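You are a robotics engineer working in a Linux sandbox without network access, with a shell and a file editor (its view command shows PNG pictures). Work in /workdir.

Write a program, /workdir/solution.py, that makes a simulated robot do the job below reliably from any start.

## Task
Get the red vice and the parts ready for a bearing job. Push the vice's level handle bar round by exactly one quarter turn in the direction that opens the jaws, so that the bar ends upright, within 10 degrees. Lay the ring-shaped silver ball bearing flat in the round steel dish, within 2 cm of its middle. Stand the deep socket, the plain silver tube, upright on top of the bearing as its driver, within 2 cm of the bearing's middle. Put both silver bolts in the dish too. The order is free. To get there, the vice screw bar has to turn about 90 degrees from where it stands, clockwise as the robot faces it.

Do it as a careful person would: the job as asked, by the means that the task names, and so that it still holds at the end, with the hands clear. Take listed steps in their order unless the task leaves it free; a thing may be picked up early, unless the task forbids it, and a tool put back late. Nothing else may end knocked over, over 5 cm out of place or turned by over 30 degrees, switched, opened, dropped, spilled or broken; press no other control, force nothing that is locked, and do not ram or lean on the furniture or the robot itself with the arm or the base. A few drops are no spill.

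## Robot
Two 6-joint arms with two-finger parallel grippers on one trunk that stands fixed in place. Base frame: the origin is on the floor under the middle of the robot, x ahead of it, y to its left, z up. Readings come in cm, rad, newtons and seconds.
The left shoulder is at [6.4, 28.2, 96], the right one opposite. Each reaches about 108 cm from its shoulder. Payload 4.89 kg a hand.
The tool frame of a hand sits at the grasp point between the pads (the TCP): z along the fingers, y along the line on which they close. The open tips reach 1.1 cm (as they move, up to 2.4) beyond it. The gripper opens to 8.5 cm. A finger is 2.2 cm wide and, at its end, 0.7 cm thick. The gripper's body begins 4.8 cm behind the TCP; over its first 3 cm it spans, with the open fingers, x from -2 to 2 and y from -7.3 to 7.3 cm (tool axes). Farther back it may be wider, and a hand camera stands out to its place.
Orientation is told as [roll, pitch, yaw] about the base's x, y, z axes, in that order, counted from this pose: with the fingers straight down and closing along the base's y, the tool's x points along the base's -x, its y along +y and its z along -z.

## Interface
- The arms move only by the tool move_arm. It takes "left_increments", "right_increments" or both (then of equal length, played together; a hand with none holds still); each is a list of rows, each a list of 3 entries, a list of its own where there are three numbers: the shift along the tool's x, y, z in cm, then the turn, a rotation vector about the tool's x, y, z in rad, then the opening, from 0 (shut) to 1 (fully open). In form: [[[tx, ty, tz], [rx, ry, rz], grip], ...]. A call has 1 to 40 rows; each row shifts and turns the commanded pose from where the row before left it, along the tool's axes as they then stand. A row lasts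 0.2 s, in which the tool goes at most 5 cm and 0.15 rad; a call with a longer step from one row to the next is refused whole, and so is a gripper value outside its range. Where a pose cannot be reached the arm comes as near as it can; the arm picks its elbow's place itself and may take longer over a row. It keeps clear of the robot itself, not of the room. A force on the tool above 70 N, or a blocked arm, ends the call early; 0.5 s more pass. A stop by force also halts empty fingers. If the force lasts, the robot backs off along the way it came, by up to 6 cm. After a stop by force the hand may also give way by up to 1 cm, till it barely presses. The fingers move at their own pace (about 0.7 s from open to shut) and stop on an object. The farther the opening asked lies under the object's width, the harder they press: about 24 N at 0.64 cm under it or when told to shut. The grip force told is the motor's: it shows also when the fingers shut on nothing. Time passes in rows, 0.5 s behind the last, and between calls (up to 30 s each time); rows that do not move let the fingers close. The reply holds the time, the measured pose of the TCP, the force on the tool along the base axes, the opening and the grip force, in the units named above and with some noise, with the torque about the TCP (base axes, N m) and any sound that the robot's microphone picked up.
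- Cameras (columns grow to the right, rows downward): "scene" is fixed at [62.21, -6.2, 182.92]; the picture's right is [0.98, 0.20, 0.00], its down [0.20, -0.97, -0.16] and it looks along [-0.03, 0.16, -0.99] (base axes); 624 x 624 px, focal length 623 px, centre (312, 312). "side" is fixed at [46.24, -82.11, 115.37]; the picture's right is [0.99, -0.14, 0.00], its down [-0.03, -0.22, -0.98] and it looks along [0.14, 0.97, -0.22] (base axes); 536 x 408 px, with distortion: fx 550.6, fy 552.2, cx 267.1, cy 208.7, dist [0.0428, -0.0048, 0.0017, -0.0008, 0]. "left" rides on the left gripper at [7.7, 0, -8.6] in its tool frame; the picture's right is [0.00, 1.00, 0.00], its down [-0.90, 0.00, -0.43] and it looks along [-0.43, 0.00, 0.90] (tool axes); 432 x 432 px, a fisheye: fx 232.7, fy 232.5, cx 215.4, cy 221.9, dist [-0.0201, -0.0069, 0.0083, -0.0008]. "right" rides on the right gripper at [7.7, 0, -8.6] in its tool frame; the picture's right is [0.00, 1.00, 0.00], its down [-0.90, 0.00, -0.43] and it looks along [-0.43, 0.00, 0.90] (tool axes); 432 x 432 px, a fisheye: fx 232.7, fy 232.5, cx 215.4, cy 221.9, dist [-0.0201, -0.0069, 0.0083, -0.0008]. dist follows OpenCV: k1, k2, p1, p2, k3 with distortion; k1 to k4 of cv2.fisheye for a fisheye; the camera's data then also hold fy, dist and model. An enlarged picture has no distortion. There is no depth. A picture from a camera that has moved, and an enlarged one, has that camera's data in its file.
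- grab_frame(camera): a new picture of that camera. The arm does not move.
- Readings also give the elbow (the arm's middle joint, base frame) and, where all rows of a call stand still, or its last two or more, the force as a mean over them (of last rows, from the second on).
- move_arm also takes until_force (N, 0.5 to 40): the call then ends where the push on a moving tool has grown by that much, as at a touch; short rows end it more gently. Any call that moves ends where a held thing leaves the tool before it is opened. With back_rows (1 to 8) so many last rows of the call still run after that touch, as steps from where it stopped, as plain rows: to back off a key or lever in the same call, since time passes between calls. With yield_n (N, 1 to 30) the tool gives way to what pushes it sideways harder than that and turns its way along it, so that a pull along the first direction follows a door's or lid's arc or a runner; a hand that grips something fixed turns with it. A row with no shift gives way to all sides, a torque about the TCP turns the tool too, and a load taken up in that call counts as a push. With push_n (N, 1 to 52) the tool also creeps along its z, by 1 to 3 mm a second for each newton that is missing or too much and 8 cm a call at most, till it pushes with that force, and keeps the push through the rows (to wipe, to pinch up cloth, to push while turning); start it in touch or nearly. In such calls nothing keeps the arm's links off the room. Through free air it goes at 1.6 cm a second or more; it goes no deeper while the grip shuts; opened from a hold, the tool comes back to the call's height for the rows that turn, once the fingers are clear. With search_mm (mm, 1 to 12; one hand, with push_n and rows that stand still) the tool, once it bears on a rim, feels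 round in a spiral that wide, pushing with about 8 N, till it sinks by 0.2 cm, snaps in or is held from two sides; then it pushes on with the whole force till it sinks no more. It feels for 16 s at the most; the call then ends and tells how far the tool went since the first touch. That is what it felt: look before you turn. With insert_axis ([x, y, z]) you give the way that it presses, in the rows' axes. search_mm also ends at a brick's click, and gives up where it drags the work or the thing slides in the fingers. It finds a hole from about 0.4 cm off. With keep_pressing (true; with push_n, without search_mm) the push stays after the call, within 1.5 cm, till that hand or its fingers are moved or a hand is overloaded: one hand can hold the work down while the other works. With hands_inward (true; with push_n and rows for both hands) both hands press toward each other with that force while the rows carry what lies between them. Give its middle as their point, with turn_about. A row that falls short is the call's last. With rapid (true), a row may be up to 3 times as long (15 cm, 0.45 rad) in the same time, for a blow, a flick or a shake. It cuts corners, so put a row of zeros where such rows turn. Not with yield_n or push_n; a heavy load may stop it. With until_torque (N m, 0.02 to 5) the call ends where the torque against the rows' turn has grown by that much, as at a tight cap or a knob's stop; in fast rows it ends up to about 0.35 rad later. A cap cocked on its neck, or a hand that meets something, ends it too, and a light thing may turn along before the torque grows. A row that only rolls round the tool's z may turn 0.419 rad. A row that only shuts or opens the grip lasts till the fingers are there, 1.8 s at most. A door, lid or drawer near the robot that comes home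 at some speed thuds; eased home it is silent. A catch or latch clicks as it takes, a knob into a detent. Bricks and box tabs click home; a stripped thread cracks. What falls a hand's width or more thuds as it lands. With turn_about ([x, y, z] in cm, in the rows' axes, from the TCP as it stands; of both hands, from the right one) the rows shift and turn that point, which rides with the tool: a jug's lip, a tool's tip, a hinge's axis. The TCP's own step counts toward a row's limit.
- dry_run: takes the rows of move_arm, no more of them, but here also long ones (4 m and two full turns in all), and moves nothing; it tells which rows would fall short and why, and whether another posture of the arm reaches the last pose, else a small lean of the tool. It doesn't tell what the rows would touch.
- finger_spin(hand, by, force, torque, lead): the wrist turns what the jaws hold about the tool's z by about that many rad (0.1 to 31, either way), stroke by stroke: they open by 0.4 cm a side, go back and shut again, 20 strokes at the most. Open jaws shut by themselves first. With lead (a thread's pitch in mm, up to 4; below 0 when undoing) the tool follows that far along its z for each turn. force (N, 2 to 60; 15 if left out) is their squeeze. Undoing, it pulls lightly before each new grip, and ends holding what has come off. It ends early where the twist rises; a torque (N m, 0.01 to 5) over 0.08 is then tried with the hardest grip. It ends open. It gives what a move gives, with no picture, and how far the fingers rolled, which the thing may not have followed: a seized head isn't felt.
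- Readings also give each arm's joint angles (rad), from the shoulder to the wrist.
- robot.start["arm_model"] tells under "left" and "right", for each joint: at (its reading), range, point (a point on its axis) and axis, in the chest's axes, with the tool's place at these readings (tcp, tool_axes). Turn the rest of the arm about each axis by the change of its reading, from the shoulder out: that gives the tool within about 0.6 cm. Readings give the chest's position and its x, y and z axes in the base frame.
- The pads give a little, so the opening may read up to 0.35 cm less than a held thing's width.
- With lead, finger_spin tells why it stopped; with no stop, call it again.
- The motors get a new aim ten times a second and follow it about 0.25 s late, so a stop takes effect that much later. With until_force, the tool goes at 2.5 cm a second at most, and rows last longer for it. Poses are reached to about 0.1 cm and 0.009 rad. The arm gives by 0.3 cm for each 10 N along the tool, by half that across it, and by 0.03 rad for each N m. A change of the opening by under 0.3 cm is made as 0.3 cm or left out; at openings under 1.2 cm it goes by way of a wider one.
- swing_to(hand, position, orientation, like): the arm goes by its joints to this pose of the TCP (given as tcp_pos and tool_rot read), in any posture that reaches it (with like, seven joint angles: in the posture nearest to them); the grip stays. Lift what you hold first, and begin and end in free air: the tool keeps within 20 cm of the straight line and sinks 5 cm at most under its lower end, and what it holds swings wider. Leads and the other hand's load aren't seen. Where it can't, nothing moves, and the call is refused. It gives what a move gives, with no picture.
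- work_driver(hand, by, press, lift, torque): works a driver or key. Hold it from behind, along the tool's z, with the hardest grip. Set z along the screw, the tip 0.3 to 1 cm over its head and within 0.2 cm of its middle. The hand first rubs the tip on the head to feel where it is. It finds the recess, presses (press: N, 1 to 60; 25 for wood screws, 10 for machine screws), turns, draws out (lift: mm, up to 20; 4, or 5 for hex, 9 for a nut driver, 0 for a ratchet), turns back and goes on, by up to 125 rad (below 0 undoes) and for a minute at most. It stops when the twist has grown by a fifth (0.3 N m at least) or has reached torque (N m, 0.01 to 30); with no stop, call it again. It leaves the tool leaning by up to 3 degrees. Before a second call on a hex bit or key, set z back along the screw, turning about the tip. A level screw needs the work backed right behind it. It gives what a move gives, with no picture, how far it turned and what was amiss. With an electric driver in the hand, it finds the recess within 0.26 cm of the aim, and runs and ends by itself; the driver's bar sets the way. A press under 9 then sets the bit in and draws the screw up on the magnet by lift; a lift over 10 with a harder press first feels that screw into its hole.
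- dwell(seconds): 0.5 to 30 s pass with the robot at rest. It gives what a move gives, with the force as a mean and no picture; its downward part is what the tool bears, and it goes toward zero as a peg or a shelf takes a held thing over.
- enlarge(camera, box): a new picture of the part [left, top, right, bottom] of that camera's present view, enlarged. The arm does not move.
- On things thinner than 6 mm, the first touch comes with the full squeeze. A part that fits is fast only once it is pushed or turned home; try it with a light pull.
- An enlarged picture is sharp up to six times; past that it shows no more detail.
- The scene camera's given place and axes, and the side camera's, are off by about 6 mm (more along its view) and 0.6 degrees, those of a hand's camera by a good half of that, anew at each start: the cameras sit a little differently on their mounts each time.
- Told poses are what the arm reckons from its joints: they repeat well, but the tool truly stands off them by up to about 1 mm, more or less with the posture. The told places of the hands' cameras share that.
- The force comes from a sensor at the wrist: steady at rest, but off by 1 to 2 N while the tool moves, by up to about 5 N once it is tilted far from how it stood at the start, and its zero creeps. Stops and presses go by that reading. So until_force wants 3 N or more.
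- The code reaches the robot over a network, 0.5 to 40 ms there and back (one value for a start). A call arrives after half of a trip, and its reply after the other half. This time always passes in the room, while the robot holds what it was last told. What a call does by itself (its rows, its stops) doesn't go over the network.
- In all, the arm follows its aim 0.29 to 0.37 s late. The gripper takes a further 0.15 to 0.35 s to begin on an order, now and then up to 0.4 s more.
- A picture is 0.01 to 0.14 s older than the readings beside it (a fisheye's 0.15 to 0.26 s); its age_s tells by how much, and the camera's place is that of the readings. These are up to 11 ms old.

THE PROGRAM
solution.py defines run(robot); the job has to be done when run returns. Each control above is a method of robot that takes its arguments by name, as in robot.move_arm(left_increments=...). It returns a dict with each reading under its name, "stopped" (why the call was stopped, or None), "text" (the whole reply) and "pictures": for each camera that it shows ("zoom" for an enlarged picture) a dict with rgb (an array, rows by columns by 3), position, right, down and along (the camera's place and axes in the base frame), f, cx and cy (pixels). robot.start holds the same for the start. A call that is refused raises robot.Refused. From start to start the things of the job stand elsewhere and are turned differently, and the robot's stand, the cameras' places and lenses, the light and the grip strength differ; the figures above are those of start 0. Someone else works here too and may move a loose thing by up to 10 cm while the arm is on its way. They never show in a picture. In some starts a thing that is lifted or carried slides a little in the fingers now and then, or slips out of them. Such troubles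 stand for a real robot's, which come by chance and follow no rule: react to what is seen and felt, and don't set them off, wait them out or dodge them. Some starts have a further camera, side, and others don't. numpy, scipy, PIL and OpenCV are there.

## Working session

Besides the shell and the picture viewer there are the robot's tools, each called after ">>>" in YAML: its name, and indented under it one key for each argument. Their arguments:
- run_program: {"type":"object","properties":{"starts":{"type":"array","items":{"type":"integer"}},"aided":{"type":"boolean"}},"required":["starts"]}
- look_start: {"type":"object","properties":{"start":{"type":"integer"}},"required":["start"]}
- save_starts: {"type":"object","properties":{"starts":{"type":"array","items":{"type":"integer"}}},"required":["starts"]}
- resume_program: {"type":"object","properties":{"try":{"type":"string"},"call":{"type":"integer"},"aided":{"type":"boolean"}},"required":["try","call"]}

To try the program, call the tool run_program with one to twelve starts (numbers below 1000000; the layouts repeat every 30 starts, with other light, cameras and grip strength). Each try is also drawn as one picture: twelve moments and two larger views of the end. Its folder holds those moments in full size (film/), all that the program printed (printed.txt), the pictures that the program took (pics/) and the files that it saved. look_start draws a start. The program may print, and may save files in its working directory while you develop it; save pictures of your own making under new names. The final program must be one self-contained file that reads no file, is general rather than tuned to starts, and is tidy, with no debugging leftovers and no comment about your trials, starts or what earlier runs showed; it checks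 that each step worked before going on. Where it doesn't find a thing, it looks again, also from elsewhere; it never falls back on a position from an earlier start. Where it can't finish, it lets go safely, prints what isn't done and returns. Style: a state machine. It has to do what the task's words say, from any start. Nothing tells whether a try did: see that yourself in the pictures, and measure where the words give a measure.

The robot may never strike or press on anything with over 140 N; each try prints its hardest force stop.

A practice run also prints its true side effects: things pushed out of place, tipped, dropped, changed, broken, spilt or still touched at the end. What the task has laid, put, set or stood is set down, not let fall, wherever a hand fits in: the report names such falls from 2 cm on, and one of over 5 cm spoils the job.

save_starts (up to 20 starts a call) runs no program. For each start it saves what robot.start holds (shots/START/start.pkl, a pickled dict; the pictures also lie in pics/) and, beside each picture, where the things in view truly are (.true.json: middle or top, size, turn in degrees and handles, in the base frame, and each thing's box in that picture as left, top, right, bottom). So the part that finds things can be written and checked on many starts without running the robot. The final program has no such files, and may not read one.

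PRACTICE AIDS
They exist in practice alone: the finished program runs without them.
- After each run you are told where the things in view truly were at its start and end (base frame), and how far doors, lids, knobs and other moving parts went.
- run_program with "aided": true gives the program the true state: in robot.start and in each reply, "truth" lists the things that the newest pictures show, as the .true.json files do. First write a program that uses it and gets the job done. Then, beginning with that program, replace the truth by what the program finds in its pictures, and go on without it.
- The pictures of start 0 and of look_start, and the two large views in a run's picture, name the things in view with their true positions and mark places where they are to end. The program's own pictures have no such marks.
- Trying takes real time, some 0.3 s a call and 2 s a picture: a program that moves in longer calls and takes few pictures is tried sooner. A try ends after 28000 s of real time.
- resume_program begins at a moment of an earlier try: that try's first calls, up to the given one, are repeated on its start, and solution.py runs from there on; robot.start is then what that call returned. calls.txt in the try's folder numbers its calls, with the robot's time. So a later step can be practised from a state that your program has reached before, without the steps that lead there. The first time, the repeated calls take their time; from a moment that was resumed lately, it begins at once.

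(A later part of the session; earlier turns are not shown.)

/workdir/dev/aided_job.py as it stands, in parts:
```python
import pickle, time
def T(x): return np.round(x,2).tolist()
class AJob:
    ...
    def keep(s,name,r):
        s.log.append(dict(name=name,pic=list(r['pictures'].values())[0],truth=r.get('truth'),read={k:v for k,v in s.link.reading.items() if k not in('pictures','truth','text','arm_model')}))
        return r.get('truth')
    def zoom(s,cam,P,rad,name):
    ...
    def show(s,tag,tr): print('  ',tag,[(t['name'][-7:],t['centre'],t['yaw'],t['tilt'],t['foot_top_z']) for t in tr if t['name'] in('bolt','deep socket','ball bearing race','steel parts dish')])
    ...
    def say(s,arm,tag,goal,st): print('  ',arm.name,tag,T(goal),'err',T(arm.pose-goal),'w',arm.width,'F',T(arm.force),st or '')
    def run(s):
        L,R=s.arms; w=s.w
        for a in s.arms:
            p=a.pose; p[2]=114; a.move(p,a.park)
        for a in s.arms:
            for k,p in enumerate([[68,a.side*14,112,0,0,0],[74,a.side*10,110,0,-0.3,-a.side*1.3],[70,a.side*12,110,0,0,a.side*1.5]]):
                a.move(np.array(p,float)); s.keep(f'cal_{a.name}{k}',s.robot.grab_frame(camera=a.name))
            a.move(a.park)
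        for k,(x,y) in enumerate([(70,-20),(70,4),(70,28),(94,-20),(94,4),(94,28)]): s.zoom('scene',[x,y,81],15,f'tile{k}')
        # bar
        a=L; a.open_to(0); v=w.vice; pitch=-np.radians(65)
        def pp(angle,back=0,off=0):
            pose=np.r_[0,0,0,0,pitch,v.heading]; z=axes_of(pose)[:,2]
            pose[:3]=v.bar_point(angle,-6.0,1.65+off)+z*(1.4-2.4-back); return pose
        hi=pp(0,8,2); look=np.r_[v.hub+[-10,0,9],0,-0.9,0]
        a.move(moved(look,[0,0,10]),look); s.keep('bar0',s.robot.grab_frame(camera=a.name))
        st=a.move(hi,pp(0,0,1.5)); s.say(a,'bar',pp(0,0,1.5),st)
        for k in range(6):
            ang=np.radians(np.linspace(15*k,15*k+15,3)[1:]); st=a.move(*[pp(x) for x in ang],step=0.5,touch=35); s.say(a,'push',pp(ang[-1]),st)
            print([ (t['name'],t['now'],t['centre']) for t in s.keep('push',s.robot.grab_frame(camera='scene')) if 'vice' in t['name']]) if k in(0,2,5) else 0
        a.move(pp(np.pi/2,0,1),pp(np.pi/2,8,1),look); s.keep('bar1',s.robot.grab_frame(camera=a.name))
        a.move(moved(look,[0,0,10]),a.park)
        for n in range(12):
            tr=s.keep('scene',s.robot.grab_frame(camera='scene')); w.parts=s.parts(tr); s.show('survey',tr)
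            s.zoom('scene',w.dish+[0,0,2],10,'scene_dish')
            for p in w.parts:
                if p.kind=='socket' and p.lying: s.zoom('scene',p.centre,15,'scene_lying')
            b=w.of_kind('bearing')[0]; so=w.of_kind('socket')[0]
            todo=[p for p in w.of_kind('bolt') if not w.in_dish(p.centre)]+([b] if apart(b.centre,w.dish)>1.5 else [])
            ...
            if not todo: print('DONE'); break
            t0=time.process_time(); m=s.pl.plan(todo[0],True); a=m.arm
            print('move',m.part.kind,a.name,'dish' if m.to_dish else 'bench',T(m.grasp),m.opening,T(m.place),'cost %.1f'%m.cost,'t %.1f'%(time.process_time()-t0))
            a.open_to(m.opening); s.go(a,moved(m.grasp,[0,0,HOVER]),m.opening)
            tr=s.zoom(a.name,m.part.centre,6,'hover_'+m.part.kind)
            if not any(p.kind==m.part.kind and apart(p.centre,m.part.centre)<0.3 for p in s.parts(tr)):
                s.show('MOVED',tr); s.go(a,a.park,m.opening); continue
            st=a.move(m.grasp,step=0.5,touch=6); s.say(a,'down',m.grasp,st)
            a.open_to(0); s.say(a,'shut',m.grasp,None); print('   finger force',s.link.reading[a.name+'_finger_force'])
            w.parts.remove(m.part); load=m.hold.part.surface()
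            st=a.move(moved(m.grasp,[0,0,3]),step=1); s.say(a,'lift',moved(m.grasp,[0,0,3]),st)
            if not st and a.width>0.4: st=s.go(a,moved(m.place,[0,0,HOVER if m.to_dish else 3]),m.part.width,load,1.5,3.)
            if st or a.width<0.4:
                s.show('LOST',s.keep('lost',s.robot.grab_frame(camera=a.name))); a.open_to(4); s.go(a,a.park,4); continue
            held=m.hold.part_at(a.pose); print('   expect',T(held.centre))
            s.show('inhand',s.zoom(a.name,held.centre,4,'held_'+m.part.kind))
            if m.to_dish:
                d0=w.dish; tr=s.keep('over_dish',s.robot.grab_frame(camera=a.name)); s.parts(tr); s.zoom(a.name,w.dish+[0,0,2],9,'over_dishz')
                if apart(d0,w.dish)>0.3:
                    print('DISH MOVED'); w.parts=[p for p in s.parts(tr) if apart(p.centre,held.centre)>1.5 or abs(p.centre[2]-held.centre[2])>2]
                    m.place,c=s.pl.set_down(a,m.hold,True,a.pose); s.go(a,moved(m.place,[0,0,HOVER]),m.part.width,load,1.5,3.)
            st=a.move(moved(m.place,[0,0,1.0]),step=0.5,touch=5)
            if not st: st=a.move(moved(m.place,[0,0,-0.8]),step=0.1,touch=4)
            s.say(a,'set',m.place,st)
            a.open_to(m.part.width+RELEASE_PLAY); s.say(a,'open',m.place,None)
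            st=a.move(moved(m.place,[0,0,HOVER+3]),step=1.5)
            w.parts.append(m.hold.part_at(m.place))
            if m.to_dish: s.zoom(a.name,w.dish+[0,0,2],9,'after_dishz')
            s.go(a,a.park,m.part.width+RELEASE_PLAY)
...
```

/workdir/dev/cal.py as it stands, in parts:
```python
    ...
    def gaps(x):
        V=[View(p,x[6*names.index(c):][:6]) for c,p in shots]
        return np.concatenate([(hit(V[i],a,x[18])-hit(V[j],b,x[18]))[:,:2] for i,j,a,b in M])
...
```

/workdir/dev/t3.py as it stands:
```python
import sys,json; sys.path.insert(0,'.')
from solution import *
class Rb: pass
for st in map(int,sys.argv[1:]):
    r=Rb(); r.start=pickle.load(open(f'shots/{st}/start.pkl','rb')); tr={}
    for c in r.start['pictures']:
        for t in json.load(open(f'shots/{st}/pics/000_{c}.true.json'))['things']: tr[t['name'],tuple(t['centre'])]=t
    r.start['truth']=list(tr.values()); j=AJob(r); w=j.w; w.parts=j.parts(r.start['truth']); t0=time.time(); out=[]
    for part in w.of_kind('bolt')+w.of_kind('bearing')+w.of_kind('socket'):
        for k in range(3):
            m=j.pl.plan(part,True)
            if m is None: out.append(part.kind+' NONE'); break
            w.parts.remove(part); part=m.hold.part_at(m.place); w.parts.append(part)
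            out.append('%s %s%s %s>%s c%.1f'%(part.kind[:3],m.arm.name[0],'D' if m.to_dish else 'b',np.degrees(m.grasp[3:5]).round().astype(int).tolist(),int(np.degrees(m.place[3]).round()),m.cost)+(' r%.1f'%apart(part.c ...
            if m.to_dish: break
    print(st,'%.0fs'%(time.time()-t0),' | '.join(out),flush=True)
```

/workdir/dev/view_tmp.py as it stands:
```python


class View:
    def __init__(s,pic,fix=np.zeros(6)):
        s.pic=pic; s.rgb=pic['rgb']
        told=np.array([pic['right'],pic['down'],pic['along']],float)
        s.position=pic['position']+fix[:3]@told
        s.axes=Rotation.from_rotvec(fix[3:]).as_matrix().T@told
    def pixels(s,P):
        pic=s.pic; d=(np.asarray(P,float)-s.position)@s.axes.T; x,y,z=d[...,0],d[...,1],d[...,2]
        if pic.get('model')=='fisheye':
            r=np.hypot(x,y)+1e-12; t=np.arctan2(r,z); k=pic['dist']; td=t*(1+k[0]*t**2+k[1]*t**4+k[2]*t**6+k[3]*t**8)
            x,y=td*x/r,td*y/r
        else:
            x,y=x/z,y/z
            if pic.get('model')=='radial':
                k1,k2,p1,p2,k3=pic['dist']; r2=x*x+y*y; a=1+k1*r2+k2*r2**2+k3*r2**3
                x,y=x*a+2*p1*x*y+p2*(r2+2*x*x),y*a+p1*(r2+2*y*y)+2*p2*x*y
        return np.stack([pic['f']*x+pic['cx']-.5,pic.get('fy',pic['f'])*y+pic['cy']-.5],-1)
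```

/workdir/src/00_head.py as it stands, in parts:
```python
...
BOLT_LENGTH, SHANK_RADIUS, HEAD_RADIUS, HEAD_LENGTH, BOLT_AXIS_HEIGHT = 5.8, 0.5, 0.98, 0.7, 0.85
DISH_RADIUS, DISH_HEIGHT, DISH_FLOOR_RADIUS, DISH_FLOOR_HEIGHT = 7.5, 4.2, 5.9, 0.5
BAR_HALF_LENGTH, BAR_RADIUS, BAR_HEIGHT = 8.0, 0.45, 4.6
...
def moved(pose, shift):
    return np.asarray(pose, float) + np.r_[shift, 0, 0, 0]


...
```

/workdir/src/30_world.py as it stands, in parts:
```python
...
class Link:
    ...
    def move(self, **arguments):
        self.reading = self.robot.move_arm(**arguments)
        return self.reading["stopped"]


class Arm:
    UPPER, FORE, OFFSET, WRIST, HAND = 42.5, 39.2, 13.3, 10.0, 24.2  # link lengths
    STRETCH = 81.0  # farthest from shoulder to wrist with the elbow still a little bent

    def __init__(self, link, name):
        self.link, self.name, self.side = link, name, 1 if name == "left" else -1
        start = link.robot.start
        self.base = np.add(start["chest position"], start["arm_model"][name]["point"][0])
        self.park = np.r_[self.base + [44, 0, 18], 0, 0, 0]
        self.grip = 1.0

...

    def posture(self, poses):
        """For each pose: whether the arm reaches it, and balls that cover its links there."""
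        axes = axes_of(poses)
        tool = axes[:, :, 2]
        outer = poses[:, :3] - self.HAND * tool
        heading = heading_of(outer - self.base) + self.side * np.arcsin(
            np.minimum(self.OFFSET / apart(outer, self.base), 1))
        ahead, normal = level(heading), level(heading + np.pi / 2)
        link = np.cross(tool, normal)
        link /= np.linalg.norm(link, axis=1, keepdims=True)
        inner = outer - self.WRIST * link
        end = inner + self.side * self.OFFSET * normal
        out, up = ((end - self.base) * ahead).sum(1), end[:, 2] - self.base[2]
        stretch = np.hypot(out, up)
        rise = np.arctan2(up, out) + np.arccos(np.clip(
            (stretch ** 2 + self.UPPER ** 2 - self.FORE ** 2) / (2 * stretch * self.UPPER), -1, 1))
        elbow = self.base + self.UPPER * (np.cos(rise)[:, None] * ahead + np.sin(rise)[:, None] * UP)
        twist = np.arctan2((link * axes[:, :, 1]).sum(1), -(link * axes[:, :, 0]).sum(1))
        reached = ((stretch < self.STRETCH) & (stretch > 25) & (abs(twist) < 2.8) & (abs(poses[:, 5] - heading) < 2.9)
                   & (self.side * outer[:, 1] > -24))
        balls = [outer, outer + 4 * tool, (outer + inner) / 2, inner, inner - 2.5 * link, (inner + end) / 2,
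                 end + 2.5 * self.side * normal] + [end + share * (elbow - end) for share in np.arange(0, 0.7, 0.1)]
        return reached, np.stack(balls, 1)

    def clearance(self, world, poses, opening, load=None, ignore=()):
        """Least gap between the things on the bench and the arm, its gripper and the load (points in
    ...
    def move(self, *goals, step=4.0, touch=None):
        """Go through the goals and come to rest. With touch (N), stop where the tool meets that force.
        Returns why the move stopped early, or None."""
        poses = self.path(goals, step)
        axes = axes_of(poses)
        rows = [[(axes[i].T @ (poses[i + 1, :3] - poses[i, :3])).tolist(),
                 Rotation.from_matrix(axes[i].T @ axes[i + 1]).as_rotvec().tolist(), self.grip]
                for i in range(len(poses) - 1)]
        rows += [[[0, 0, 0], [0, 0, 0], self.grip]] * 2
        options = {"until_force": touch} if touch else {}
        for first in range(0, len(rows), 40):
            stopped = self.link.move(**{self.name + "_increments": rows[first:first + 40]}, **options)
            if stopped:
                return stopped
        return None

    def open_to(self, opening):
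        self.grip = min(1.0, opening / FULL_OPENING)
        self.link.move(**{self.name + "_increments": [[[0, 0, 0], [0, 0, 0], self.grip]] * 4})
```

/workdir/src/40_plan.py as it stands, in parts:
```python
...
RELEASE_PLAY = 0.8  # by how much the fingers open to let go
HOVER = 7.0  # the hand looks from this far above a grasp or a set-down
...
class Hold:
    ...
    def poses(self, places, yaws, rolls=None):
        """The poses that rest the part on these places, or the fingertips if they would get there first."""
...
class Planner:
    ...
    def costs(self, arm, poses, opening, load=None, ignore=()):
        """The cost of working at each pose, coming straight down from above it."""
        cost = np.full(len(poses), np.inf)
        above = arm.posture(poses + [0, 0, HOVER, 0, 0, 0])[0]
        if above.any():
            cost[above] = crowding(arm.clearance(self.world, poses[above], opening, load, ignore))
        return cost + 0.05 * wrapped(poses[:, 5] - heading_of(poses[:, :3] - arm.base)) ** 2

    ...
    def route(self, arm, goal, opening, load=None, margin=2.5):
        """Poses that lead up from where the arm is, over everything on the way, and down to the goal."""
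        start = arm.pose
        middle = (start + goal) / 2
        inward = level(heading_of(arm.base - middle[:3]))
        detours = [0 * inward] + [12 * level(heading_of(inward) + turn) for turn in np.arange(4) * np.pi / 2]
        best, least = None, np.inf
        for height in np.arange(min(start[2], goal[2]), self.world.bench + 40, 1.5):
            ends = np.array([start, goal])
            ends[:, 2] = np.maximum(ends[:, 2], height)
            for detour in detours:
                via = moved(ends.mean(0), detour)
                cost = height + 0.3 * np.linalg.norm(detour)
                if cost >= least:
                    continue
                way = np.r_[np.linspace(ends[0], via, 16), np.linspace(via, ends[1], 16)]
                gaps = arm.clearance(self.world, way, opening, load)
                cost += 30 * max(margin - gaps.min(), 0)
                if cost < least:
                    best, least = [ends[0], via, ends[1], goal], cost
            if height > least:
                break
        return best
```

```bash
cd /workdir && python3 - <<'EOF'
import re
p='src/00_head.py'; s=open(p).read()
s=s.replace("= 7.5, 4.2, 5.9, 0.5","= 7.6, 4.2, 6.3, 1.4"); open(p,'w').write(s)
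p='src/30_world.py'; s=open(p).read()
s=s.replace("""            if stopped:
                return stopped
        return None
""","""            if stopped:
                return stopped
        short = abs(self.pose - poses[-1])
        return "fell short" if short[:3].max() > 0.7 or short[3:].max() > 0.08 else None
""")
s=s.replace("""    def posture(self, poses):
        \"\"\"For each pose: whether the arm reaches it, and balls that cover its links there.\"\"\"""","""    def posture(self, poses, spare=0.0):
        \"\"\"For each pose: whether the arm reaches it with so much to spare, and balls that cover its links there.\"\"\"""")
s=s.replace("stretch < self.STRETCH)","stretch < self.STRETCH - spare)").replace("STRETCH = 81.0 ","STRETCH = 81.4 ")
open(p,'w').write(s)
p='src/40_plan.py'; s=open(p).read()
s=s.replace("""        above = arm.posture(poses + [0, 0, HOVER, 0, 0, 0])[0]""","""        above = arm.posture(poses, 0.5)[0] & arm.posture(poses + [0, 0, HOVER, 0, 0, 0], 0.5)[0]""")
s=s.replace("""        best, least = None, np.inf
        for height in np.arange(min""","""        best, least = None, np.inf
        for height in np.arange(min""")
s=s.replace("""                gaps = arm.clearance(self.world, way, opening, load)
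                cost += 30 * max(margin - gaps.min(), 0)""","""                gaps = np.maximum(arm.clearance(self.world, way, opening, load), -10)
                cost += 30 * max(margin - gaps[1:-1].min(), 0) + np.maximum(margin - gaps, 0).sum()""")
open(p,'w').write(s)
p='dev/aided_job.py'; s=open(p).read()
s=s.replace("def T(x):","LOG=open('log.txt','w')\ndef print(*a): LOG.write(' '.join(map(str,a))+'\\n'); LOG.flush()\ndef T(x):")
s=s.replace("a.move(pp(np.pi/2,0,1),pp(np.pi/2,8,1),look);","print('retreat',a.move(pp(np.pi/2,0,1.5),pp(np.pi/2,4,2),look));")
s=s.replace("""        for k in range(6):
            ang=np.radians(np.linspace(15*k,15*k+15,3)[1:]); st=a.move(*[pp(x) for x in ang],step=0.5,touch=35); s.say(a,'push',pp(ang[-1]),st)
            print([ (t['name'],t['now'],t['centre']) for t in s.keep('push',s.robot.grab_frame(camera='scene')) if 'vice' in t['name']]) if k in(0,2,5) else 0
""","""        ang=np.radians(np.linspace(0,89,13)); st=a.move(*[pp(x) for x in ang],step=0.5,touch=35); s.say(a,'push',pp(ang[-1]),st)
""")
s=s.replace("st=a.move(moved(m.place,[0,0,HOVER+3]),step=1.5)","st=a.move(moved(m.place,[0,0,HOVER]),step=1.5)")
s=s.replace("""            a.open_to(0); s.say(a,'shut'""","""            s.show('low',s.zoom(a.name,m.part.centre,5,'low_'+m.part.kind))
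            a.open_to(0); s.say(a,'shut'""")
s=s.replace("""            a.open_to(m.part.width+RELEASE_PLAY);""","""            s.show('down',s.keep('down_'+m.part.kind,s.robot.grab_frame(camera=a.name)))
            a.open_to(m.part.width+RELEASE_PLAY);""")
s=s.replace("a=m.arm\n","a=m.arm\n")
s=s.replace("""        for k,(x,y) in enumerate([(70,-20)""","""        s.keep('scene0',s.robot.grab_frame(camera='scene'))
        for k,(x,y) in enumerate([(70,-20)""")
open(p,'w').write(s)
EOF
cat src/00_head.py dev/view_tmp.py src/30_world.py src/40_plan.py dev/aided_job.py > solution.py; timeout 500 python3 dev/t3.py 15 11; rm -f log.txt
```

```text
Traceback (most recent call last):
  File "/workdir/dev/t3.py", line 16, in <module>
    print(st,'%.0fs'%(time.time()-t0),' | '.join(out),flush=True)
    ~~~~~^^^^^^^^^^^^^^^^^^^^^^^^^^^^^^^^^^^^^^^^^^^^^^^^^^^^^^^^
TypeError: print() got an unexpected keyword argument 'flush'
```

```bash
cd /workdir && sed -i 's/^from solution import \*/from solution import *\nfrom builtins import print/' dev/t3.py && timeout 500 python3 dev/t3.py 15 11; rm -f log.txt
```

```text
15 8s bol lD [-4, -15]>-24 c2.3 r3.6 | bol lD [8, -25]>-6 c7.3 r3.1 | bea lD [0, -20]>0 c4.4 r0.0 | soc lD [0, -20]>0 c1.5 r0.0
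11 13s bol rD [0, -15]>-18 c1.9 r3.7 | bol lD [0, -5]>12 c1.3 r3.6 | bea lD [0, -25]>0 c2.1 r0.0 | soc rD [0, -25]>0 c1.6 r0.0
```

>>> run_program:
  starts: [0,1,2,3,4,5,6,7,8,9]
  aided: true

```text
start 0: the program ran to its end; ended at 237 s after 126 calls; force stops 0; side effects: none; picture: runs/008_start0/film.png
truly, at the start (base frame, cm): vice screw bar middle [55.0, 12.0, 84.6], turned to 0.0 degrees (shut 0.0, open 200.0); ball bearing race middle [68.1, -7.2, 80.6], turned 40.0 degrees; steel parts dish middle [83.2, 12.7, 82.1], turned 3.0 degrees; deep socket middle [67.8, -16.7, 83.0], turned -99.0 degrees; bolt middle [83.9, -11.2, 80.9], turned 125.0 degrees; bolt middle [90.3, -2.1, 80.9], turned 108.0 degrees; bench grinder plug middle [64.9, 29.5, 88.5], turned 90.0 degrees; vice jaw middle [62.5, 12.0, 87.0], slid to 0.0 (shut 0.0, open 8.0); bench grinder cord middle [71.3, 33.9, 81.2]; bench grinder wheels middle [83.0, 50.0, 92.5], turned to 0.0 degrees (shut 0.0, open 180.0)
truly, at the end (base frame, cm): vice screw bar middle [54.8, 12.0, 84.6], turned to 89.8 degrees (shut 0.0, open 200.0); ball bearing race middle [83.2, 12.7, 82.0], turned 64.0 degrees; steel parts dish middle [83.2, 12.7, 82.1], turned 3.0 degrees; deep socket middle [83.3, 12.7, 85.6], turned -99.0 degrees; bolt middle [86.8, 11.2, 82.3], turned 67.0 degrees; bolt middle [79.4, 13.2, 82.3], turned 65.0 degrees; bench grinder plug middle [64.9, 29.5, 88.5], turned 90.0 degrees; bench grinder cord middle [71.3, 33.9, 81.2]; bench grinder wheels middle [83.0, 50.0, 92.5], turned to 0.0 degrees (shut 0.0, open 180.0); vice jaw middle [62.3, 12.0, 87.0], slid to 0.15 (shut 0.0, open 8.0)
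truly, parts that move: vice screw bar turns from 0 (shut) to 200 (open) degrees: 0 at the start, 0 to 89.8 on the way, 89.8 at the end; vice jaw slides from 0 (shut) to 80 (open) mm: 0 at the start, 0 to 1.5 on the way, 1.5 at the end; bench grinder wheels turns from 0 (shut) to 180 (open) degrees: 0 at the start, 0 to 0 on the way, 0 at the end; shop scale tare button slides from 0 (shut) to 2 (open) mm: -0 at the start, -0 to -0 on the way, -0 at the end

start 1: the program ran to its end; ended at 202 s after 113 calls; force stops 0; side effects: none; picture: runs/008_start1/film.png
truly, at the start (base frame, cm): vice screw bar middle [55.0, 7.0, 84.6], turned to 0.0 degrees (shut 0.0, open 200.0); ball bearing race middle [93.2, -8.5, 80.6], turned -93.0 degrees; steel parts dish middle [94.7, 16.1, 82.1], turned -59.0 degrees; deep socket middle [73.4, -15.6, 83.0], turned 83.0 degrees; bolt middle [87.2, -15.3, 80.9], turned -3.0 degrees; bolt middle [68.0, -30.1, 80.9], turned -40.0 degrees; bench grinder plug middle [64.8, 24.5, 88.5], turned 90.0 degrees; bench grinder cord middle [71.3, 28.9, 81.2]; vice jaw middle [62.5, 7.0, 87.0], slid to 0.0 (shut 0.0, open 8.0); bench grinder wheels middle [83.0, 45.0, 92.5], turned to 0.0 degrees (shut 0.0, open 180.0)
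truly, at the end (base frame, cm): vice screw bar middle [54.8, 7.0, 84.6], turned to 90.8 degrees (shut 0.0, open 200.0); ball bearing race middle [95.2, 16.0, 82.0], turned -78.0 degrees; steel parts dish middle [94.7, 16.1, 82.1], turned -59.0 degrees; deep socket middle [95.2, 15.8, 85.6], turned 99.0 degrees; bolt middle [98.2, 14.2, 82.3], turned 68.0 degrees; bolt middle [92.1, 17.8, 82.3], turned 72.0 degrees; bench grinder plug middle [64.8, 24.5, 88.5], turned 90.0 degrees; bench grinder wheels middle [83.0, 45.0, 92.5], turned to 0.0 degrees (shut 0.0, open 180.0); bench grinder cord middle [71.3, 28.9, 81.2]
truly, parts that move: vice screw bar turns from 0 (shut) to 200 (open) degrees: 0 at the start, 0 to 90.8 on the way, 90.8 at the end; vice jaw slides from 0 (shut) to 80 (open) mm: 0 at the start, 0 to 1.5 on the way, 1.5 at the end; bench grinder wheels turns from 0 (shut) to 180 (open) degrees: 0 at the start, 0 to 0 on the way, 0 at the end; shop scale tare button slides from 0 (shut) to 2 (open) mm: -0 at the start, -0 to -0 on the way, -0 at the end

start 2: the program ran to its end; ended at 311 s after 166 calls; force stops 0; side effects: none; picture: runs/008_start2/film.png
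truly, at the start (base frame, cm): vice screw bar middle [55.0, 12.0, 84.6], turned to 0.0 degrees (shut 0.0, open 200.0); ball bearing race middle [83.1, 4.5, 80.6], turned 122.0 degrees; steel parts dish middle [90.8, 24.6, 82.1], turned -41.0 degrees; deep socket middle [63.1, -8.2, 83.0], turned -48.0 degrees; bolt middle [85.7, -20.1, 80.9], turned -172.0 degrees; bolt middle [91.4, -26.0, 80.9], turned 47.0 degrees; bench grinder plug middle [64.9, 29.5, 88.5], turned 90.0 degrees; vice jaw middle [62.5, 12.0, 87.0], slid to 0.0 (shut 0.0, open 8.0); bench grinder cord middle [71.3, 33.9, 81.2]; bench grinder wheels middle [83.0, 50.0, 92.5], turned to 0.0 degrees (shut 0.0, open 180.0)
truly, at the end (base frame, cm): vice screw bar middle [54.8, 12.0, 84.6], turned to 90.3 degrees (shut 0.0, open 200.0); ball bearing race middle [90.7, 24.6, 82.0], turned 153.0 degrees; steel parts dish middle [90.8, 24.6, 82.1], turned -41.0 degrees; deep socket middle [90.8, 24.5, 85.6], turned -48.0 degrees; bolt middle [94.6, 24.6, 82.3], turned -107.0 degrees; bolt middle [87.8, 25.2, 82.2], turned -102.0 degrees; bench grinder plug middle [64.9, 29.5, 88.5], turned 90.0 degrees; bench grinder cord middle [71.3, 33.9, 81.2]; bench grinder wheels middle [83.0, 50.0, 92.5], turned to 0.0 degrees (shut 0.0, open 180.0); vice jaw middle [62.3, 12.0, 87.0], slid to 0.15 (shut 0.0, open 8.0)
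truly, parts that move: vice screw bar turns from 0 (shut) to 200 (open) degrees: 0 at the start, 0 to 90.3 on the way, 90.3 at the end; vice jaw slides from 0 (shut) to 80 (open) mm: 0 at the start, 0 to 1.5 on the way, 1.5 at the end; bench grinder wheels turns from 0 (shut) to 180 (open) degrees: 0 at the start, 0 to 0 on the way, 0 at the end; shop scale tare button slides from 0 (shut) to 2 (open) mm: -0 at the start, -0 to -0 on the way, -0 at the end

start 3: the program ran to its end; ended at 326 s after 172 calls; force stops 0; side effects: none; picture: runs/008_start3/film.png
truly, at the start (base frame, cm): vice screw bar middle [55.0, 7.0, 84.6], turned to 0.0 degrees (shut 0.0, open 200.0); ball bearing race middle [73.1, -31.2, 80.6], turned -21.0 degrees; steel parts dish middle [89.5, 21.0, 82.1], turned 107.0 degrees; deep socket middle [82.7, -26.6, 83.0], turned -86.0 degrees; bolt middle [82.9, -9.5, 80.9], turned 36.0 degrees; bolt middle [72.6, -11.3, 80.9], turned 65.0 degrees; bench grinder plug middle [64.8, 24.5, 88.5], turned 90.0 degrees; vice jaw middle [62.5, 7.0, 87.0], slid to 0.0 (shut 0.0, open 8.0); bench grinder cord middle [71.3, 28.9, 81.2]; bench grinder wheels middle [83.0, 45.0, 92.5], turned to 0.0 degrees (shut 0.0, open 180.0)
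truly, at the end (base frame, cm): vice screw bar middle [54.8, 7.0, 84.6], turned to 88.6 degrees (shut 0.0, open 200.0); ball bearing race middle [89.6, 20.8, 82.0], turned 25.0 degrees; steel parts dish middle [89.5, 21.0, 82.1], turned 107.0 degrees; deep socket middle [89.5, 20.7, 85.6], turned -11.0 degrees; bolt middle [86.1, 21.8, 82.3], turned -104.0 degrees; bolt middle [93.4, 20.0, 82.3], turned 75.0 degrees; bench grinder plug middle [64.8, 24.5, 88.5], turned 90.0 degrees; bench grinder wheels middle [83.0, 45.0, 92.5], turned to 0.0 degrees (shut 0.0, open 180.0); bench grinder cord middle [71.3, 28.9, 81.2]
truly, parts that move: vice screw bar turns from 0 (shut) to 200 (open) degrees: 0 at the start, 0 to 88.6 on the way, 88.6 at the end; vice jaw slides from 0 (shut) to 80 (open) mm: 0 at the start, 0 to 1.5 on the way, 1.5 at the end; bench grinder wheels turns from 0 (shut) to 180 (open) degrees: 0 at the start, 0 to 0 on the way, 0 at the end; shop scale tare button slides from 0 (shut) to 2 (open) mm: -0 at the start, -0 to -0 on the way, -0 at the end

start 4: the program ran to its end; ended at 234 s after 125 calls; force stops 0; side effects: none; picture: runs/008_start4/film.png
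truly, at the start (base frame, cm): vice screw bar middle [55.0, 7.0, 84.6], turned to 0.0 degrees (shut 0.0, open 200.0); ball bearing race middle [85.5, -28.9, 80.6], turned -19.0 degrees; steel parts dish middle [86.1, 5.1, 82.1], turned 101.0 degrees; deep socket middle [84.4, -15.2, 83.0], turned 89.0 degrees; bolt middle [94.7, -16.5, 80.9], turned -39.0 degrees; bolt middle [67.4, -5.0, 80.9], turned -45.0 degrees; bench grinder plug middle [64.8, 24.5, 88.5], turned 90.0 degrees; vice jaw middle [62.5, 7.0, 87.0], slid to 0.0 (shut 0.0, open 8.0); bench grinder cord middle [71.3, 28.9, 81.2]
truly, at the end (base frame, cm): vice screw bar middle [54.8, 7.0, 84.6], turned to 89.5 degrees (shut 0.0, open 200.0); ball bearing race middle [86.1, 5.2, 82.0], turned -49.0 degrees; steel parts dish middle [86.1, 5.1, 82.1], turned 101.0 degrees; deep socket middle [86.2, 5.1, 85.6], turned 81.0 degrees; bolt middle [82.8, 6.6, 82.3], turned 67.0 degrees; bolt middle [89.3, 3.6, 82.3], turned -113.0 degrees; bench grinder plug middle [64.8, 24.5, 88.5], turned 90.0 degrees; bench grinder wheels middle [83.0, 45.0, 92.5], turned to 0.0 degrees (shut 0.0, open 180.0); bench grinder cord middle [71.3, 28.9, 81.2]
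truly, parts that move: vice screw bar turns from 0 (shut) to 200 (open) degrees: 0 at the start, 0 to 89.5 on the way, 89.5 at the end; vice jaw slides from 0 (shut) to 80 (open) mm: 0 at the start, 0 to 1.5 on the way, 1.5 at the end; bench grinder wheels turns from 0 (shut) to 180 (open) degrees: 0 at the start, 0 to 0 on the way, 0 at the end; shop scale tare button slides from 0 (shut) to 2 (open) mm: -0 at the start, -0 to -0 on the way, -0 at the end

start 5: the program ran to its end; ended at 211 s after 113 calls; force stops 0; side effects: none; picture: runs/008_start5/film.png
truly, at the start (base frame, cm): vice screw bar middle [55.0, 12.0, 84.6], turned to 0.0 degrees (shut 0.0, open 200.0); ball bearing race middle [89.6, -21.2, 80.6], turned 147.0 degrees; steel parts dish middle [74.2, -4.6, 82.1], turned 99.0 degrees; deep socket middle [71.9, -16.7, 83.0], turned 71.0 degrees; bolt middle [78.3, -21.9, 80.9], turned 33.0 degrees; bolt middle [88.5, -8.5, 80.9], turned 115.0 degrees; vice jaw middle [62.5, 12.0, 87.0], slid to 0.0 (shut 0.0, open 8.0); bench grinder plug middle [64.9, 29.5, 88.5], turned 90.0 degrees; bench grinder cord middle [71.3, 33.9, 81.2]
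truly, at the end (base frame, cm): vice screw bar middle [54.8, 12.0, 84.6], turned to 89.3 degrees (shut 0.0, open 200.0); ball bearing race middle [74.2, -4.5, 82.0], turned 146.0 degrees; steel parts dish middle [74.2, -4.6, 82.1], turned 99.0 degrees; deep socket middle [74.0, -4.7, 85.6], turned 68.0 degrees; bolt middle [77.9, -3.5, 82.3], turned 118.0 degrees; bolt middle [71.1, -6.2, 82.3], turned 120.0 degrees; bench grinder plug middle [64.9, 29.5, 88.5], turned 90.0 degrees; bench grinder cord middle [71.3, 33.9, 81.2]; bench grinder wheels middle [83.0, 50.0, 92.5], turned to 0.0 degrees (shut 0.0, open 180.0); vice jaw middle [62.3, 12.0, 87.0], slid to 0.15 (shut 0.0, open 8.0)
truly, parts that move: vice screw bar turns from 0 (shut) to 200 (open) degrees: 0 at the start, 0 to 89.3 on the way, 89.3 at the end; vice jaw slides from 0 (shut) to 80 (open) mm: 0 at the start, 0 to 1.5 on the way, 1.5 at the end; bench grinder wheels turns from 0 (shut) to 180 (open) degrees: 0 at the start, 0 to 0 on the way, 0 at the end; shop scale tare button slides from 0 (shut) to 2 (open) mm: -0 at the start, -0 to -0 on the way, -0 at the end

start 6: the program ran to its end; ended at 274 s after 142 calls; force stops 0; side effects: none; picture: runs/008_start6/film.png
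truly, at the start (base frame, cm): vice screw bar middle [55.0, 12.0, 84.6], turned to 0.0 degrees (shut 0.0, open 200.0); ball bearing race middle [68.9, 1.2, 80.6], turned -27.0 degrees; steel parts dish middle [86.3, 31.4, 82.1], turned 173.0 degrees; deep socket middle [70.7, -26.6, 83.0], turned -149.0 degrees; bolt middle [89.0, -27.0, 80.9], turned -128.0 degrees; bolt middle [83.7, -19.7, 80.9], turned -45.0 degrees; bench grinder plug middle [64.9, 29.5, 88.5], turned 90.0 degrees; vice jaw middle [62.5, 12.0, 87.0], slid to 0.0 (shut 0.0, open 8.0); bench grinder cord middle [71.3, 33.9, 81.2]; bench grinder wheels middle [83.0, 50.0, 92.5], turned to 0.0 degrees (shut 0.0, open 180.0)
truly, at the end (base frame, cm): vice screw bar middle [54.8, 12.0, 84.6], turned to 90.2 degrees (shut 0.0, open 200.0); ball bearing race middle [86.3, 31.4, 82.0], turned -117.0 degrees; steel parts dish middle [86.3, 31.4, 82.1], turned 173.0 degrees; deep socket middle [86.4, 31.4, 85.6], turned -149.0 degrees; bolt middle [82.8, 31.0, 82.3], turned 81.0 degrees; bolt middle [89.8, 31.0, 82.3], turned 76.0 degrees; bench grinder plug middle [64.9, 29.5, 88.5], turned 90.0 degrees; bench grinder cord middle [71.3, 33.9, 81.2]; bench grinder wheels middle [83.0, 50.0, 92.5], turned to 0.0 degrees (shut 0.0, open 180.0); vice jaw middle [62.3, 12.0, 87.0], slid to 0.15 (shut 0.0, open 8.0)
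truly, parts that move: vice screw bar turns from 0 (shut) to 200 (open) degrees: 0 at the start, 0 to 90.2 on the way, 90.2 at the end; vice jaw slides from 0 (shut) to 80 (open) mm: 0 at the start, 0 to 1.5 on the way, 1.5 at the end; bench grinder wheels turns from 0 (shut) to 180 (open) degrees: 0 at the start, 0 to 0 on the way, 0 at the end; shop scale tare button slides from 0 (shut) to 2 (open) mm: -0 at the start, -0 to -0 on the way, -0 at the end

start 7: the program ran to its end; ended at 220 s after 113 calls; force stops 0; side effects: none; picture: runs/008_start7/film.png
truly, at the start (base frame, cm): vice screw bar middle [55.0, 12.0, 84.6], turned to 0.0 degrees (shut 0.0, open 200.0); ball bearing race middle [64.2, -22.5, 80.6], turned -81.0 degrees; steel parts dish middle [83.7, 5.0, 82.1], turned -75.0 degrees; deep socket middle [71.7, -15.8, 83.0], turned -73.0 degrees; bolt middle [71.0, -7.2, 80.9], turned 115.0 degrees; bolt middle [82.0, -17.9, 80.9], turned -81.0 degrees; bench grinder plug middle [64.8, 29.5, 88.5], turned 90.0 degrees; vice jaw middle [62.5, 12.0, 87.0], slid to 0.0 (shut 0.0, open 8.0); bench grinder cord middle [71.3, 33.9, 81.2]; bench grinder wheels middle [83.0, 50.0, 92.5], turned to 0.0 degrees (shut 0.0, open 180.0)
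truly, at the end (base frame, cm): vice screw bar middle [54.8, 12.0, 84.6], turned to 89.7 degrees (shut 0.0, open 200.0); ball bearing race middle [83.7, 5.0, 82.0], turned -66.0 degrees; steel parts dish middle [83.7, 5.0, 82.1], turned -75.0 degrees; deep socket middle [83.8, 5.0, 85.6], turned -67.0 degrees; bolt middle [87.2, 3.4, 82.3], turned 64.0 degrees; bolt middle [81.1, 7.1, 82.3], turned -116.0 degrees; bench grinder plug middle [64.8, 29.5, 88.5], turned 90.0 degrees; bench grinder cord middle [71.3, 33.9, 81.2]; bench grinder wheels middle [83.0, 50.0, 92.5], turned to 0.0 degrees (shut 0.0, open 180.0); vice jaw middle [62.3, 12.0, 87.0], slid to 0.15 (shut 0.0, open 8.0)
truly, parts that move: vice screw bar turns from 0 (shut) to 200 (open) degrees: 0 at the start, 0 to 89.7 on the way, 89.7 at the end; vice jaw slides from 0 (shut) to 80 (open) mm: 0 at the start, 0 to 1.5 on the way, 1.5 at the end; bench grinder wheels turns from 0 (shut) to 180 (open) degrees: 0 at the start, 0 to 0 on the way, 0 at the end; shop scale tare button slides from 0 (shut) to 2 (open) mm: -0 at the start, -0 to -0 on the way, -0 at the end

start 8: the program ran to its end; ended at 233 s after 126 calls; force stops 0; side effects: none; picture: runs/008_start8/film.png
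truly, at the start (base frame, cm): vice screw bar middle [55.0, 12.0, 84.6], turned to 0.0 degrees (shut 0.0, open 200.0); ball bearing race middle [77.0, -16.0, 80.6], turned -124.0 degrees; steel parts dish middle [86.1, 13.6, 82.1], turned -26.0 degrees; deep socket middle [71.3, 0.5, 83.0], turned -156.0 degrees; bolt middle [67.8, -6.6, 80.9], turned -46.0 degrees; bolt middle [75.8, -25.2, 80.9], turned -64.0 degrees; vice jaw middle [62.5, 12.0, 87.0], slid to 0.0 (shut 0.0, open 8.0); bench grinder plug middle [64.8, 29.5, 88.5], turned 90.0 degrees; bench grinder cord middle [71.3, 33.9, 81.2]; bench grinder wheels middle [83.0, 50.0, 92.5], turned to 0.0 degrees (shut 0.0, open 180.0)
truly, at the end (base frame, cm): vice screw bar middle [54.8, 12.0, 84.6], turned to 89.7 degrees (shut 0.0, open 200.0); ball bearing race middle [86.1, 13.6, 82.0], turned -54.0 degrees; steel parts dish middle [86.1, 13.6, 82.1], turned -26.0 degrees; deep socket middle [86.2, 13.6, 85.6], turned -141.0 degrees; bolt middle [82.7, 15.6, 82.3], turned -109.0 degrees; bolt middle [90.0, 12.3, 82.3], turned -115.0 degrees; bench grinder plug middle [64.8, 29.5, 88.5], turned 90.0 degrees; bench grinder cord middle [71.3, 33.9, 81.2]; bench grinder wheels middle [83.0, 50.0, 92.5], turned to 0.0 degrees (shut 0.0, open 180.0); vice jaw middle [62.3, 12.0, 87.0], slid to 0.15 (shut 0.0, open 8.0)
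truly, parts that move: vice screw bar turns from 0 (shut) to 200 (open) degrees: 0 at the start, 0 to 89.7 on the way, 89.7 at the end; vice jaw slides from 0 (shut) to 80 (open) mm: 0 at the start, 0 to 1.5 on the way, 1.5 at the end; bench grinder wheels turns from 0 (shut) to 180 (open) degrees: 0 at the start, 0 to 0 on the way, 0 at the end; shop scale tare button slides from 0 (shut) to 2 (open) mm: -0 at the start, -0 to -0 on the way, -0 at the end

start 9: the program ran to its end; ended at 203 s after 113 calls; force stops 0; side effects: none; picture: runs/008_start9/film.png
truly, at the start (base frame, cm): vice screw bar middle [55.0, 7.0, 84.6], turned to 0.0 degrees (shut 0.0, open 200.0); ball bearing race middle [89.4, -28.6, 80.6], turned -44.0 degrees; steel parts dish middle [84.7, 6.4, 82.1], turned -59.0 degrees; deep socket middle [84.1, -11.9, 83.0], turned 97.0 degrees; bolt middle [92.2, -10.2, 80.9], turned -157.0 degrees; bolt middle [78.4, -11.8, 80.9], turned 179.0 degrees; bench grinder plug middle [64.8, 24.5, 88.5], turned 90.0 degrees; vice jaw middle [62.5, 7.0, 87.0], slid to 0.0 (shut 0.0, open 8.0); bench grinder cord middle [71.3, 28.9, 81.2]; bench grinder wheels middle [83.0, 45.0, 92.5], turned to 0.0 degrees (shut 0.0, open 180.0)
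truly, at the end (base frame, cm): vice screw bar middle [54.8, 7.0, 84.6], turned to 90.0 degrees (shut 0.0, open 200.0); ball bearing race middle [84.8, 6.3, 82.0], turned -74.0 degrees; steel parts dish middle [84.7, 6.4, 82.1], turned -59.0 degrees; deep socket middle [84.9, 6.3, 85.6], turned 97.0 degrees; bolt middle [88.5, 5.5, 82.3], turned -117.0 degrees; bolt middle [81.9, 8.5, 82.3], turned -115.0 degrees; bench grinder plug middle [64.8, 24.5, 88.5], turned 90.0 degrees; bench grinder wheels middle [83.0, 45.0, 92.5], turned to 0.0 degrees (shut 0.0, open 180.0); bench grinder cord middle [71.3, 28.9, 81.2]
truly, parts that move: vice screw bar turns from 0 (shut) to 200 (open) degrees: 0 at the start, 0 to 90 on the way, 90 at the end; vice jaw slides from 0 (shut) to 80 (open) mm: 0 at the start, 0 to 1.5 on the way, 1.5 at the end; bench grinder wheels turns from 0 (shut) to 180 (open) degrees: 0 at the start, 0 to 0 on the way, 0 at the end; shop scale tare button slides from 0 (shut) to 2 (open) mm: -0 at the start, -0 to -0 on the way, -0 at the end
```

```bash
cd /workdir && for i in 0 1 2 3 4 5 6 7 8 9; do echo "== $i"; grep -E "^move|LOST|MOVED|retreat|fell|stopped" runs/008_start$i/log.txt | sed -e 's/stopped in row.*as was asked.*/TOUCH/' -e 's/(right hand)//' | awk '{ if ($1=="move") print $1,$2,$3,$4; else if ($2=="set") print "    set", $(NF-11),$(NF-10),$(NF-9),$NF; else print substr($0,1,260)}' | tr '\n' ';' | sed 's/  */ /g'; echo; done
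```

```text
== 0
retreat None;move bolt left dish; left go via z 88.6 [80.21, 13.77, 91.28, -0.21, -0.17, -1.93] err [1.49, -11.53, -2.53, 0.1, -0.0, 0.47] w 0.0 F [0.4, 0.3, -0.7] stopped in row 7 (left hand): the held thing left the tool; the commanded pose is now the measured one; LOST [('ng race', [68.1, -7.2, 80.6], 40.0, 0, [80.0, 81.2]), ('ts dish', [83.2, 12.7, 82.1], 3.0, 0, [80.0, 84.2]), (' socket', [67.8, -16.7, 83.0], -99.0, 0, [80.0, 86.0]), ('bolt', [81.3, -2.3, 80.9], 103.0, 0, [80.0, 81.7]), ('bolt', [90.3, -2.1, 80.9],;move bolt left dish; set -0.08, 0.07, -0.0, TOUCH;move bolt left dish; set -0.02, -0.06, -0.0, TOUCH;move bearing left dish; set 0.0, 0.12, -0.0, TOUCH;move socket left dish; set -0.02, -0.05, 0.0, TOUCH;
== 1
retreat None;move bolt left dish; set -0.04, 0.12, 0.0, TOUCH;move bolt left dish; set 0.03, 0.06, -0.0, TOUCH;move bearing left dish; set -0.03, -0.02, 0.0, TOUCH;move socket left dish; set -0.12, -0.01, -0.0, TOUCH;
== 2
retreat None;move bolt right bench; LOST [('ng race', [83.1, 4.5, 80.6], 122.0, 0, [80.0, 81.2]), ('ts dish', [90.8, 24.6, 82.1], -41.0, 0, [80.0, 84.2]), (' socket', [63.1, -8.2, 83.0], -48.0, 0, [80.0, 86.0]), ('bolt', [78.0, -22.4, 80.9], -173.0, 0, [80.0, 81.7]), ('bolt', [91.4, -26.0, 80;move bolt left dish; left lift [76.8, -22.39, 86.06, -0.07, -0.35, 0.12] err [-0.03, -0.03, -0.26, 0.0, 0.01, -0.0] w 0.0 F [-0.3, -0.2, 0.6] stopped in row 4 (left hand): the held thing left the tool; the commanded pose is now the measured one; LOST [('ng race', [83.1, 4.5, 80.6], 122.0, 0, [80.0, 81.2]), ('ts dish', [90.8, 24.6, 82.1], -41.0, 0, [80.0, 84.2]), (' socket', [63.1, -8.2, 83.0], -48.0, 0, [80.0, 86.0]), ('bolt', [78.1, -22.3, 80.9], -175.0, 0, [80.0, 81.7]), ('bolt', [91.4, -26.0, 80;move bolt left dish; set -0.01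, 0.09, -0.0, TOUCH;move bolt right bench; right lift [91.67, -25.71, 85.7, 0.0, 0.0, 0.82] err [0.01, -0.0, -0.05, 0.0, 0.0, -0.0] w 0.0 F [0.3, 0.1, -0.7] stopped in row 6 : the held thing left the tool; the commanded pose is now the measured one; LOST [('ng race', [83.1, 4.5, 80.6], 122.0, 0, [80.0, 81.2]), ('ts dish', [90.8, 24.6, 82.1], -41.0, 0, [80.0, 84.2]), (' socket', [63.1, -8.2, 83.0], -48.0, 0, [80.0, 86.0]), ('bolt', [94.6, 24.6, 82.3], -107.0, 0, [81.4, 83.1]), ('bolt', [91.7, -25.7, 80.;move bolt right bench; set 0.04, 0.12, 0.0, TOUCH;move bolt left dish; set -0.06, -0.07, 0.0, TOUCH;move bearing left dish; set -0.03, 0.26, 0.0, TOUCH;move socket left dish; set -0.01, 0.08, -0.0, TOUCH;
== 3
retreat None;move bolt left dish; LOST [('ng race', [73.1, -31.2, 80.6], -21.0, 0, [80.0, 81.2]), ('ts dish', [89.5, 21.0, 82.1], 107.0, 0, [80.0, 84.2]), (' socket', [82.7, -26.6, 83.0], -86.0, 0, [80.0, 86.0]), ('bolt', [89.3, -16.6, 80.9], 26.0, 0, [80.0, 81.7]), ('bolt', [72.6, -11.3, 8;move bolt right bench; set 0.03, 0.06, 0.0, TOUCH;move bolt left dish; set 0.01, -0.09, 0.0, TOUCH;move bolt left dish; set 0.01, -0.12, 0.0, TOUCH;move bearing right bench; set -0.04, 0.05, -0.0, TOUCH;move bearing left dish; left go via z 88.2 [89.5, 21.0, 90.86, 0.0, 0.0, -0.26] err [-8.02, -14.81, -2.37, -0.0, -0.0, -0.22] w 0.0 F [-0.2, -0.1, 0.0] stopped in row 10 (left hand): the held thing left the tool; the commanded pose is now the measured one; LOST [('ng race', [78.5, 0.5, 80.6], 10.0, 0, [80.0, 81.2]), ('ts dish', [89.5, 21.0, 82.1], 107.0, 0, [80.0, 84.2]), (' socket', [82.7, -26.6, 83.0], -86.0, 0, [80.0, 86.0]), ('bolt', [86.1, 21.8, 82.3], -104.0, 0, [81.4, 83.1]), ('bolt', [93.4, 20.0, 82.3;move bearing left dish; set -0.05, -0.02, -0.0, TOUCH;move socket left dish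; set 0.03, 0.05, 0.0, TOUCH;
== 4
retreat None;move bolt right dish; set -0.02, 0.15, -0.0, TOUCH;move bolt right dish; LOST [('ng race', [85.5, -28.9, 80.6], -19.0, 0, [80.0, 81.2]), ('ts dish', [86.1, 5.1, 82.1], 101.0, 0, [80.0, 84.2]), (' socket', [84.4, -15.2, 83.0], 89.0, 0, [80.0, 86.0]), ('bolt', [82.8, 6.6, 82.3], 67.0, 0, [81.4, 83.1]), ('bolt', [75.8, -7.1, 80.9],;move bolt left dish; set -0.01, -0.11, 0.0, TOUCH;move bearing right dish; set 0.07, 0.07, -0.0, TOUCH;move socket right dish; set -0.04, 0.12, 0.0, TOUCH;
== 5
retreat None;move bolt right dish; set 0.01, -0.01, 0.01, TOUCH;move bolt right dish; set 0.09, -0.23, -0.0, TOUCH;move bearing right dish; set 0.08, -0.0, 0.01, TOUCH;move socket right dish; set -0.03, 0.0, 0.0, TOUCH;
== 6
retreat None;move bolt right bench; set 0.01, 0.03, -0.0, TOUCH;move bolt left dish; LOST [('ng race', [68.9, 1.2, 80.6], -27.0, 0, [80.0, 81.2]), ('ts dish', [86.3, 31.4, 82.1], 173.0, 0, [80.0, 84.2]), (' socket', [70.7, -26.6, 83.0], -149.0, 0, [80.0, 86.0]), ('bolt', [79.3, -8.0, 80.9], 140.0, 0, [80.0, 81.7]), ('bolt', [83.7, -19.7, 80;move bolt left dish; set -0.05, -0.15, 0.01, TOUCH;move bolt left dish; set 0.03, 0.04, -0.0, TOUCH;move bearing left dish; set -0.02, 0.06, -0.0, TOUCH;move socket left dish; set 0.03, -0.03, 0.0, TOUCH;
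== 7
retreat None;move bolt right dish; set 0.02, -0.04, -0.0, TOUCH;move bolt right dish; set -0.02, -0.01, -0.0, TOUCH;move bearing left dish; set 0.02, -0.0, 0.0, TOUCH;move socket left dish; set 0.09, -0.02, 0.0, TOUCH;
== 8
retreat None;move bolt left dish; set -0.06, -0.09, 0.0, TOUCH;move bolt right dish; set 0.11, -0.22, -0.0, TOUCH;move bearing left dish; left go via z 88.2 [85.95, 13.69, 90.95, 0.0, -0.09, -0.52] err [-2.22, -7.42, -1.27, -0.0, -0.0, -0.07] w 1.97 F [0.6, -0.8, -0.4] stopped in row 11 (left hand): the held thing left the tool; the commanded pose is now the measured one; LOST [('ng race', [81.1, 1.9, 80.6], -114.0, 0, [80.0, 81.2]), ('ts dish', [86.1, 13.6, 82.1], -26.0, 0, [80.0, 84.2]), (' socket', [71.3, 0.5, 83.0], -156.0, 0, [80.0, 86.0]), ('bolt', [82.7, 15.6, 82.3], -109.0, 0, [81.4, 83.1]), ('bolt', [90.0, 12.3, 82.;move bearing left dish; set -0.01, 0.15, 0.0, TOUCH;move socket left dish; set 0.09, 0.03, 0.0, TOUCH;
== 9
retreat None;move bolt right dish; set 0.02, 0.08, -0.0, TOUCH;move bolt left dish; set -0.0, -0.02, 0.0, TOUCH;move bearing right dish; set 0.04, 0.09, -0.0, TOUCH;move socket left dish; set -0.03, -0.11, 0.0, TOUCH;
```

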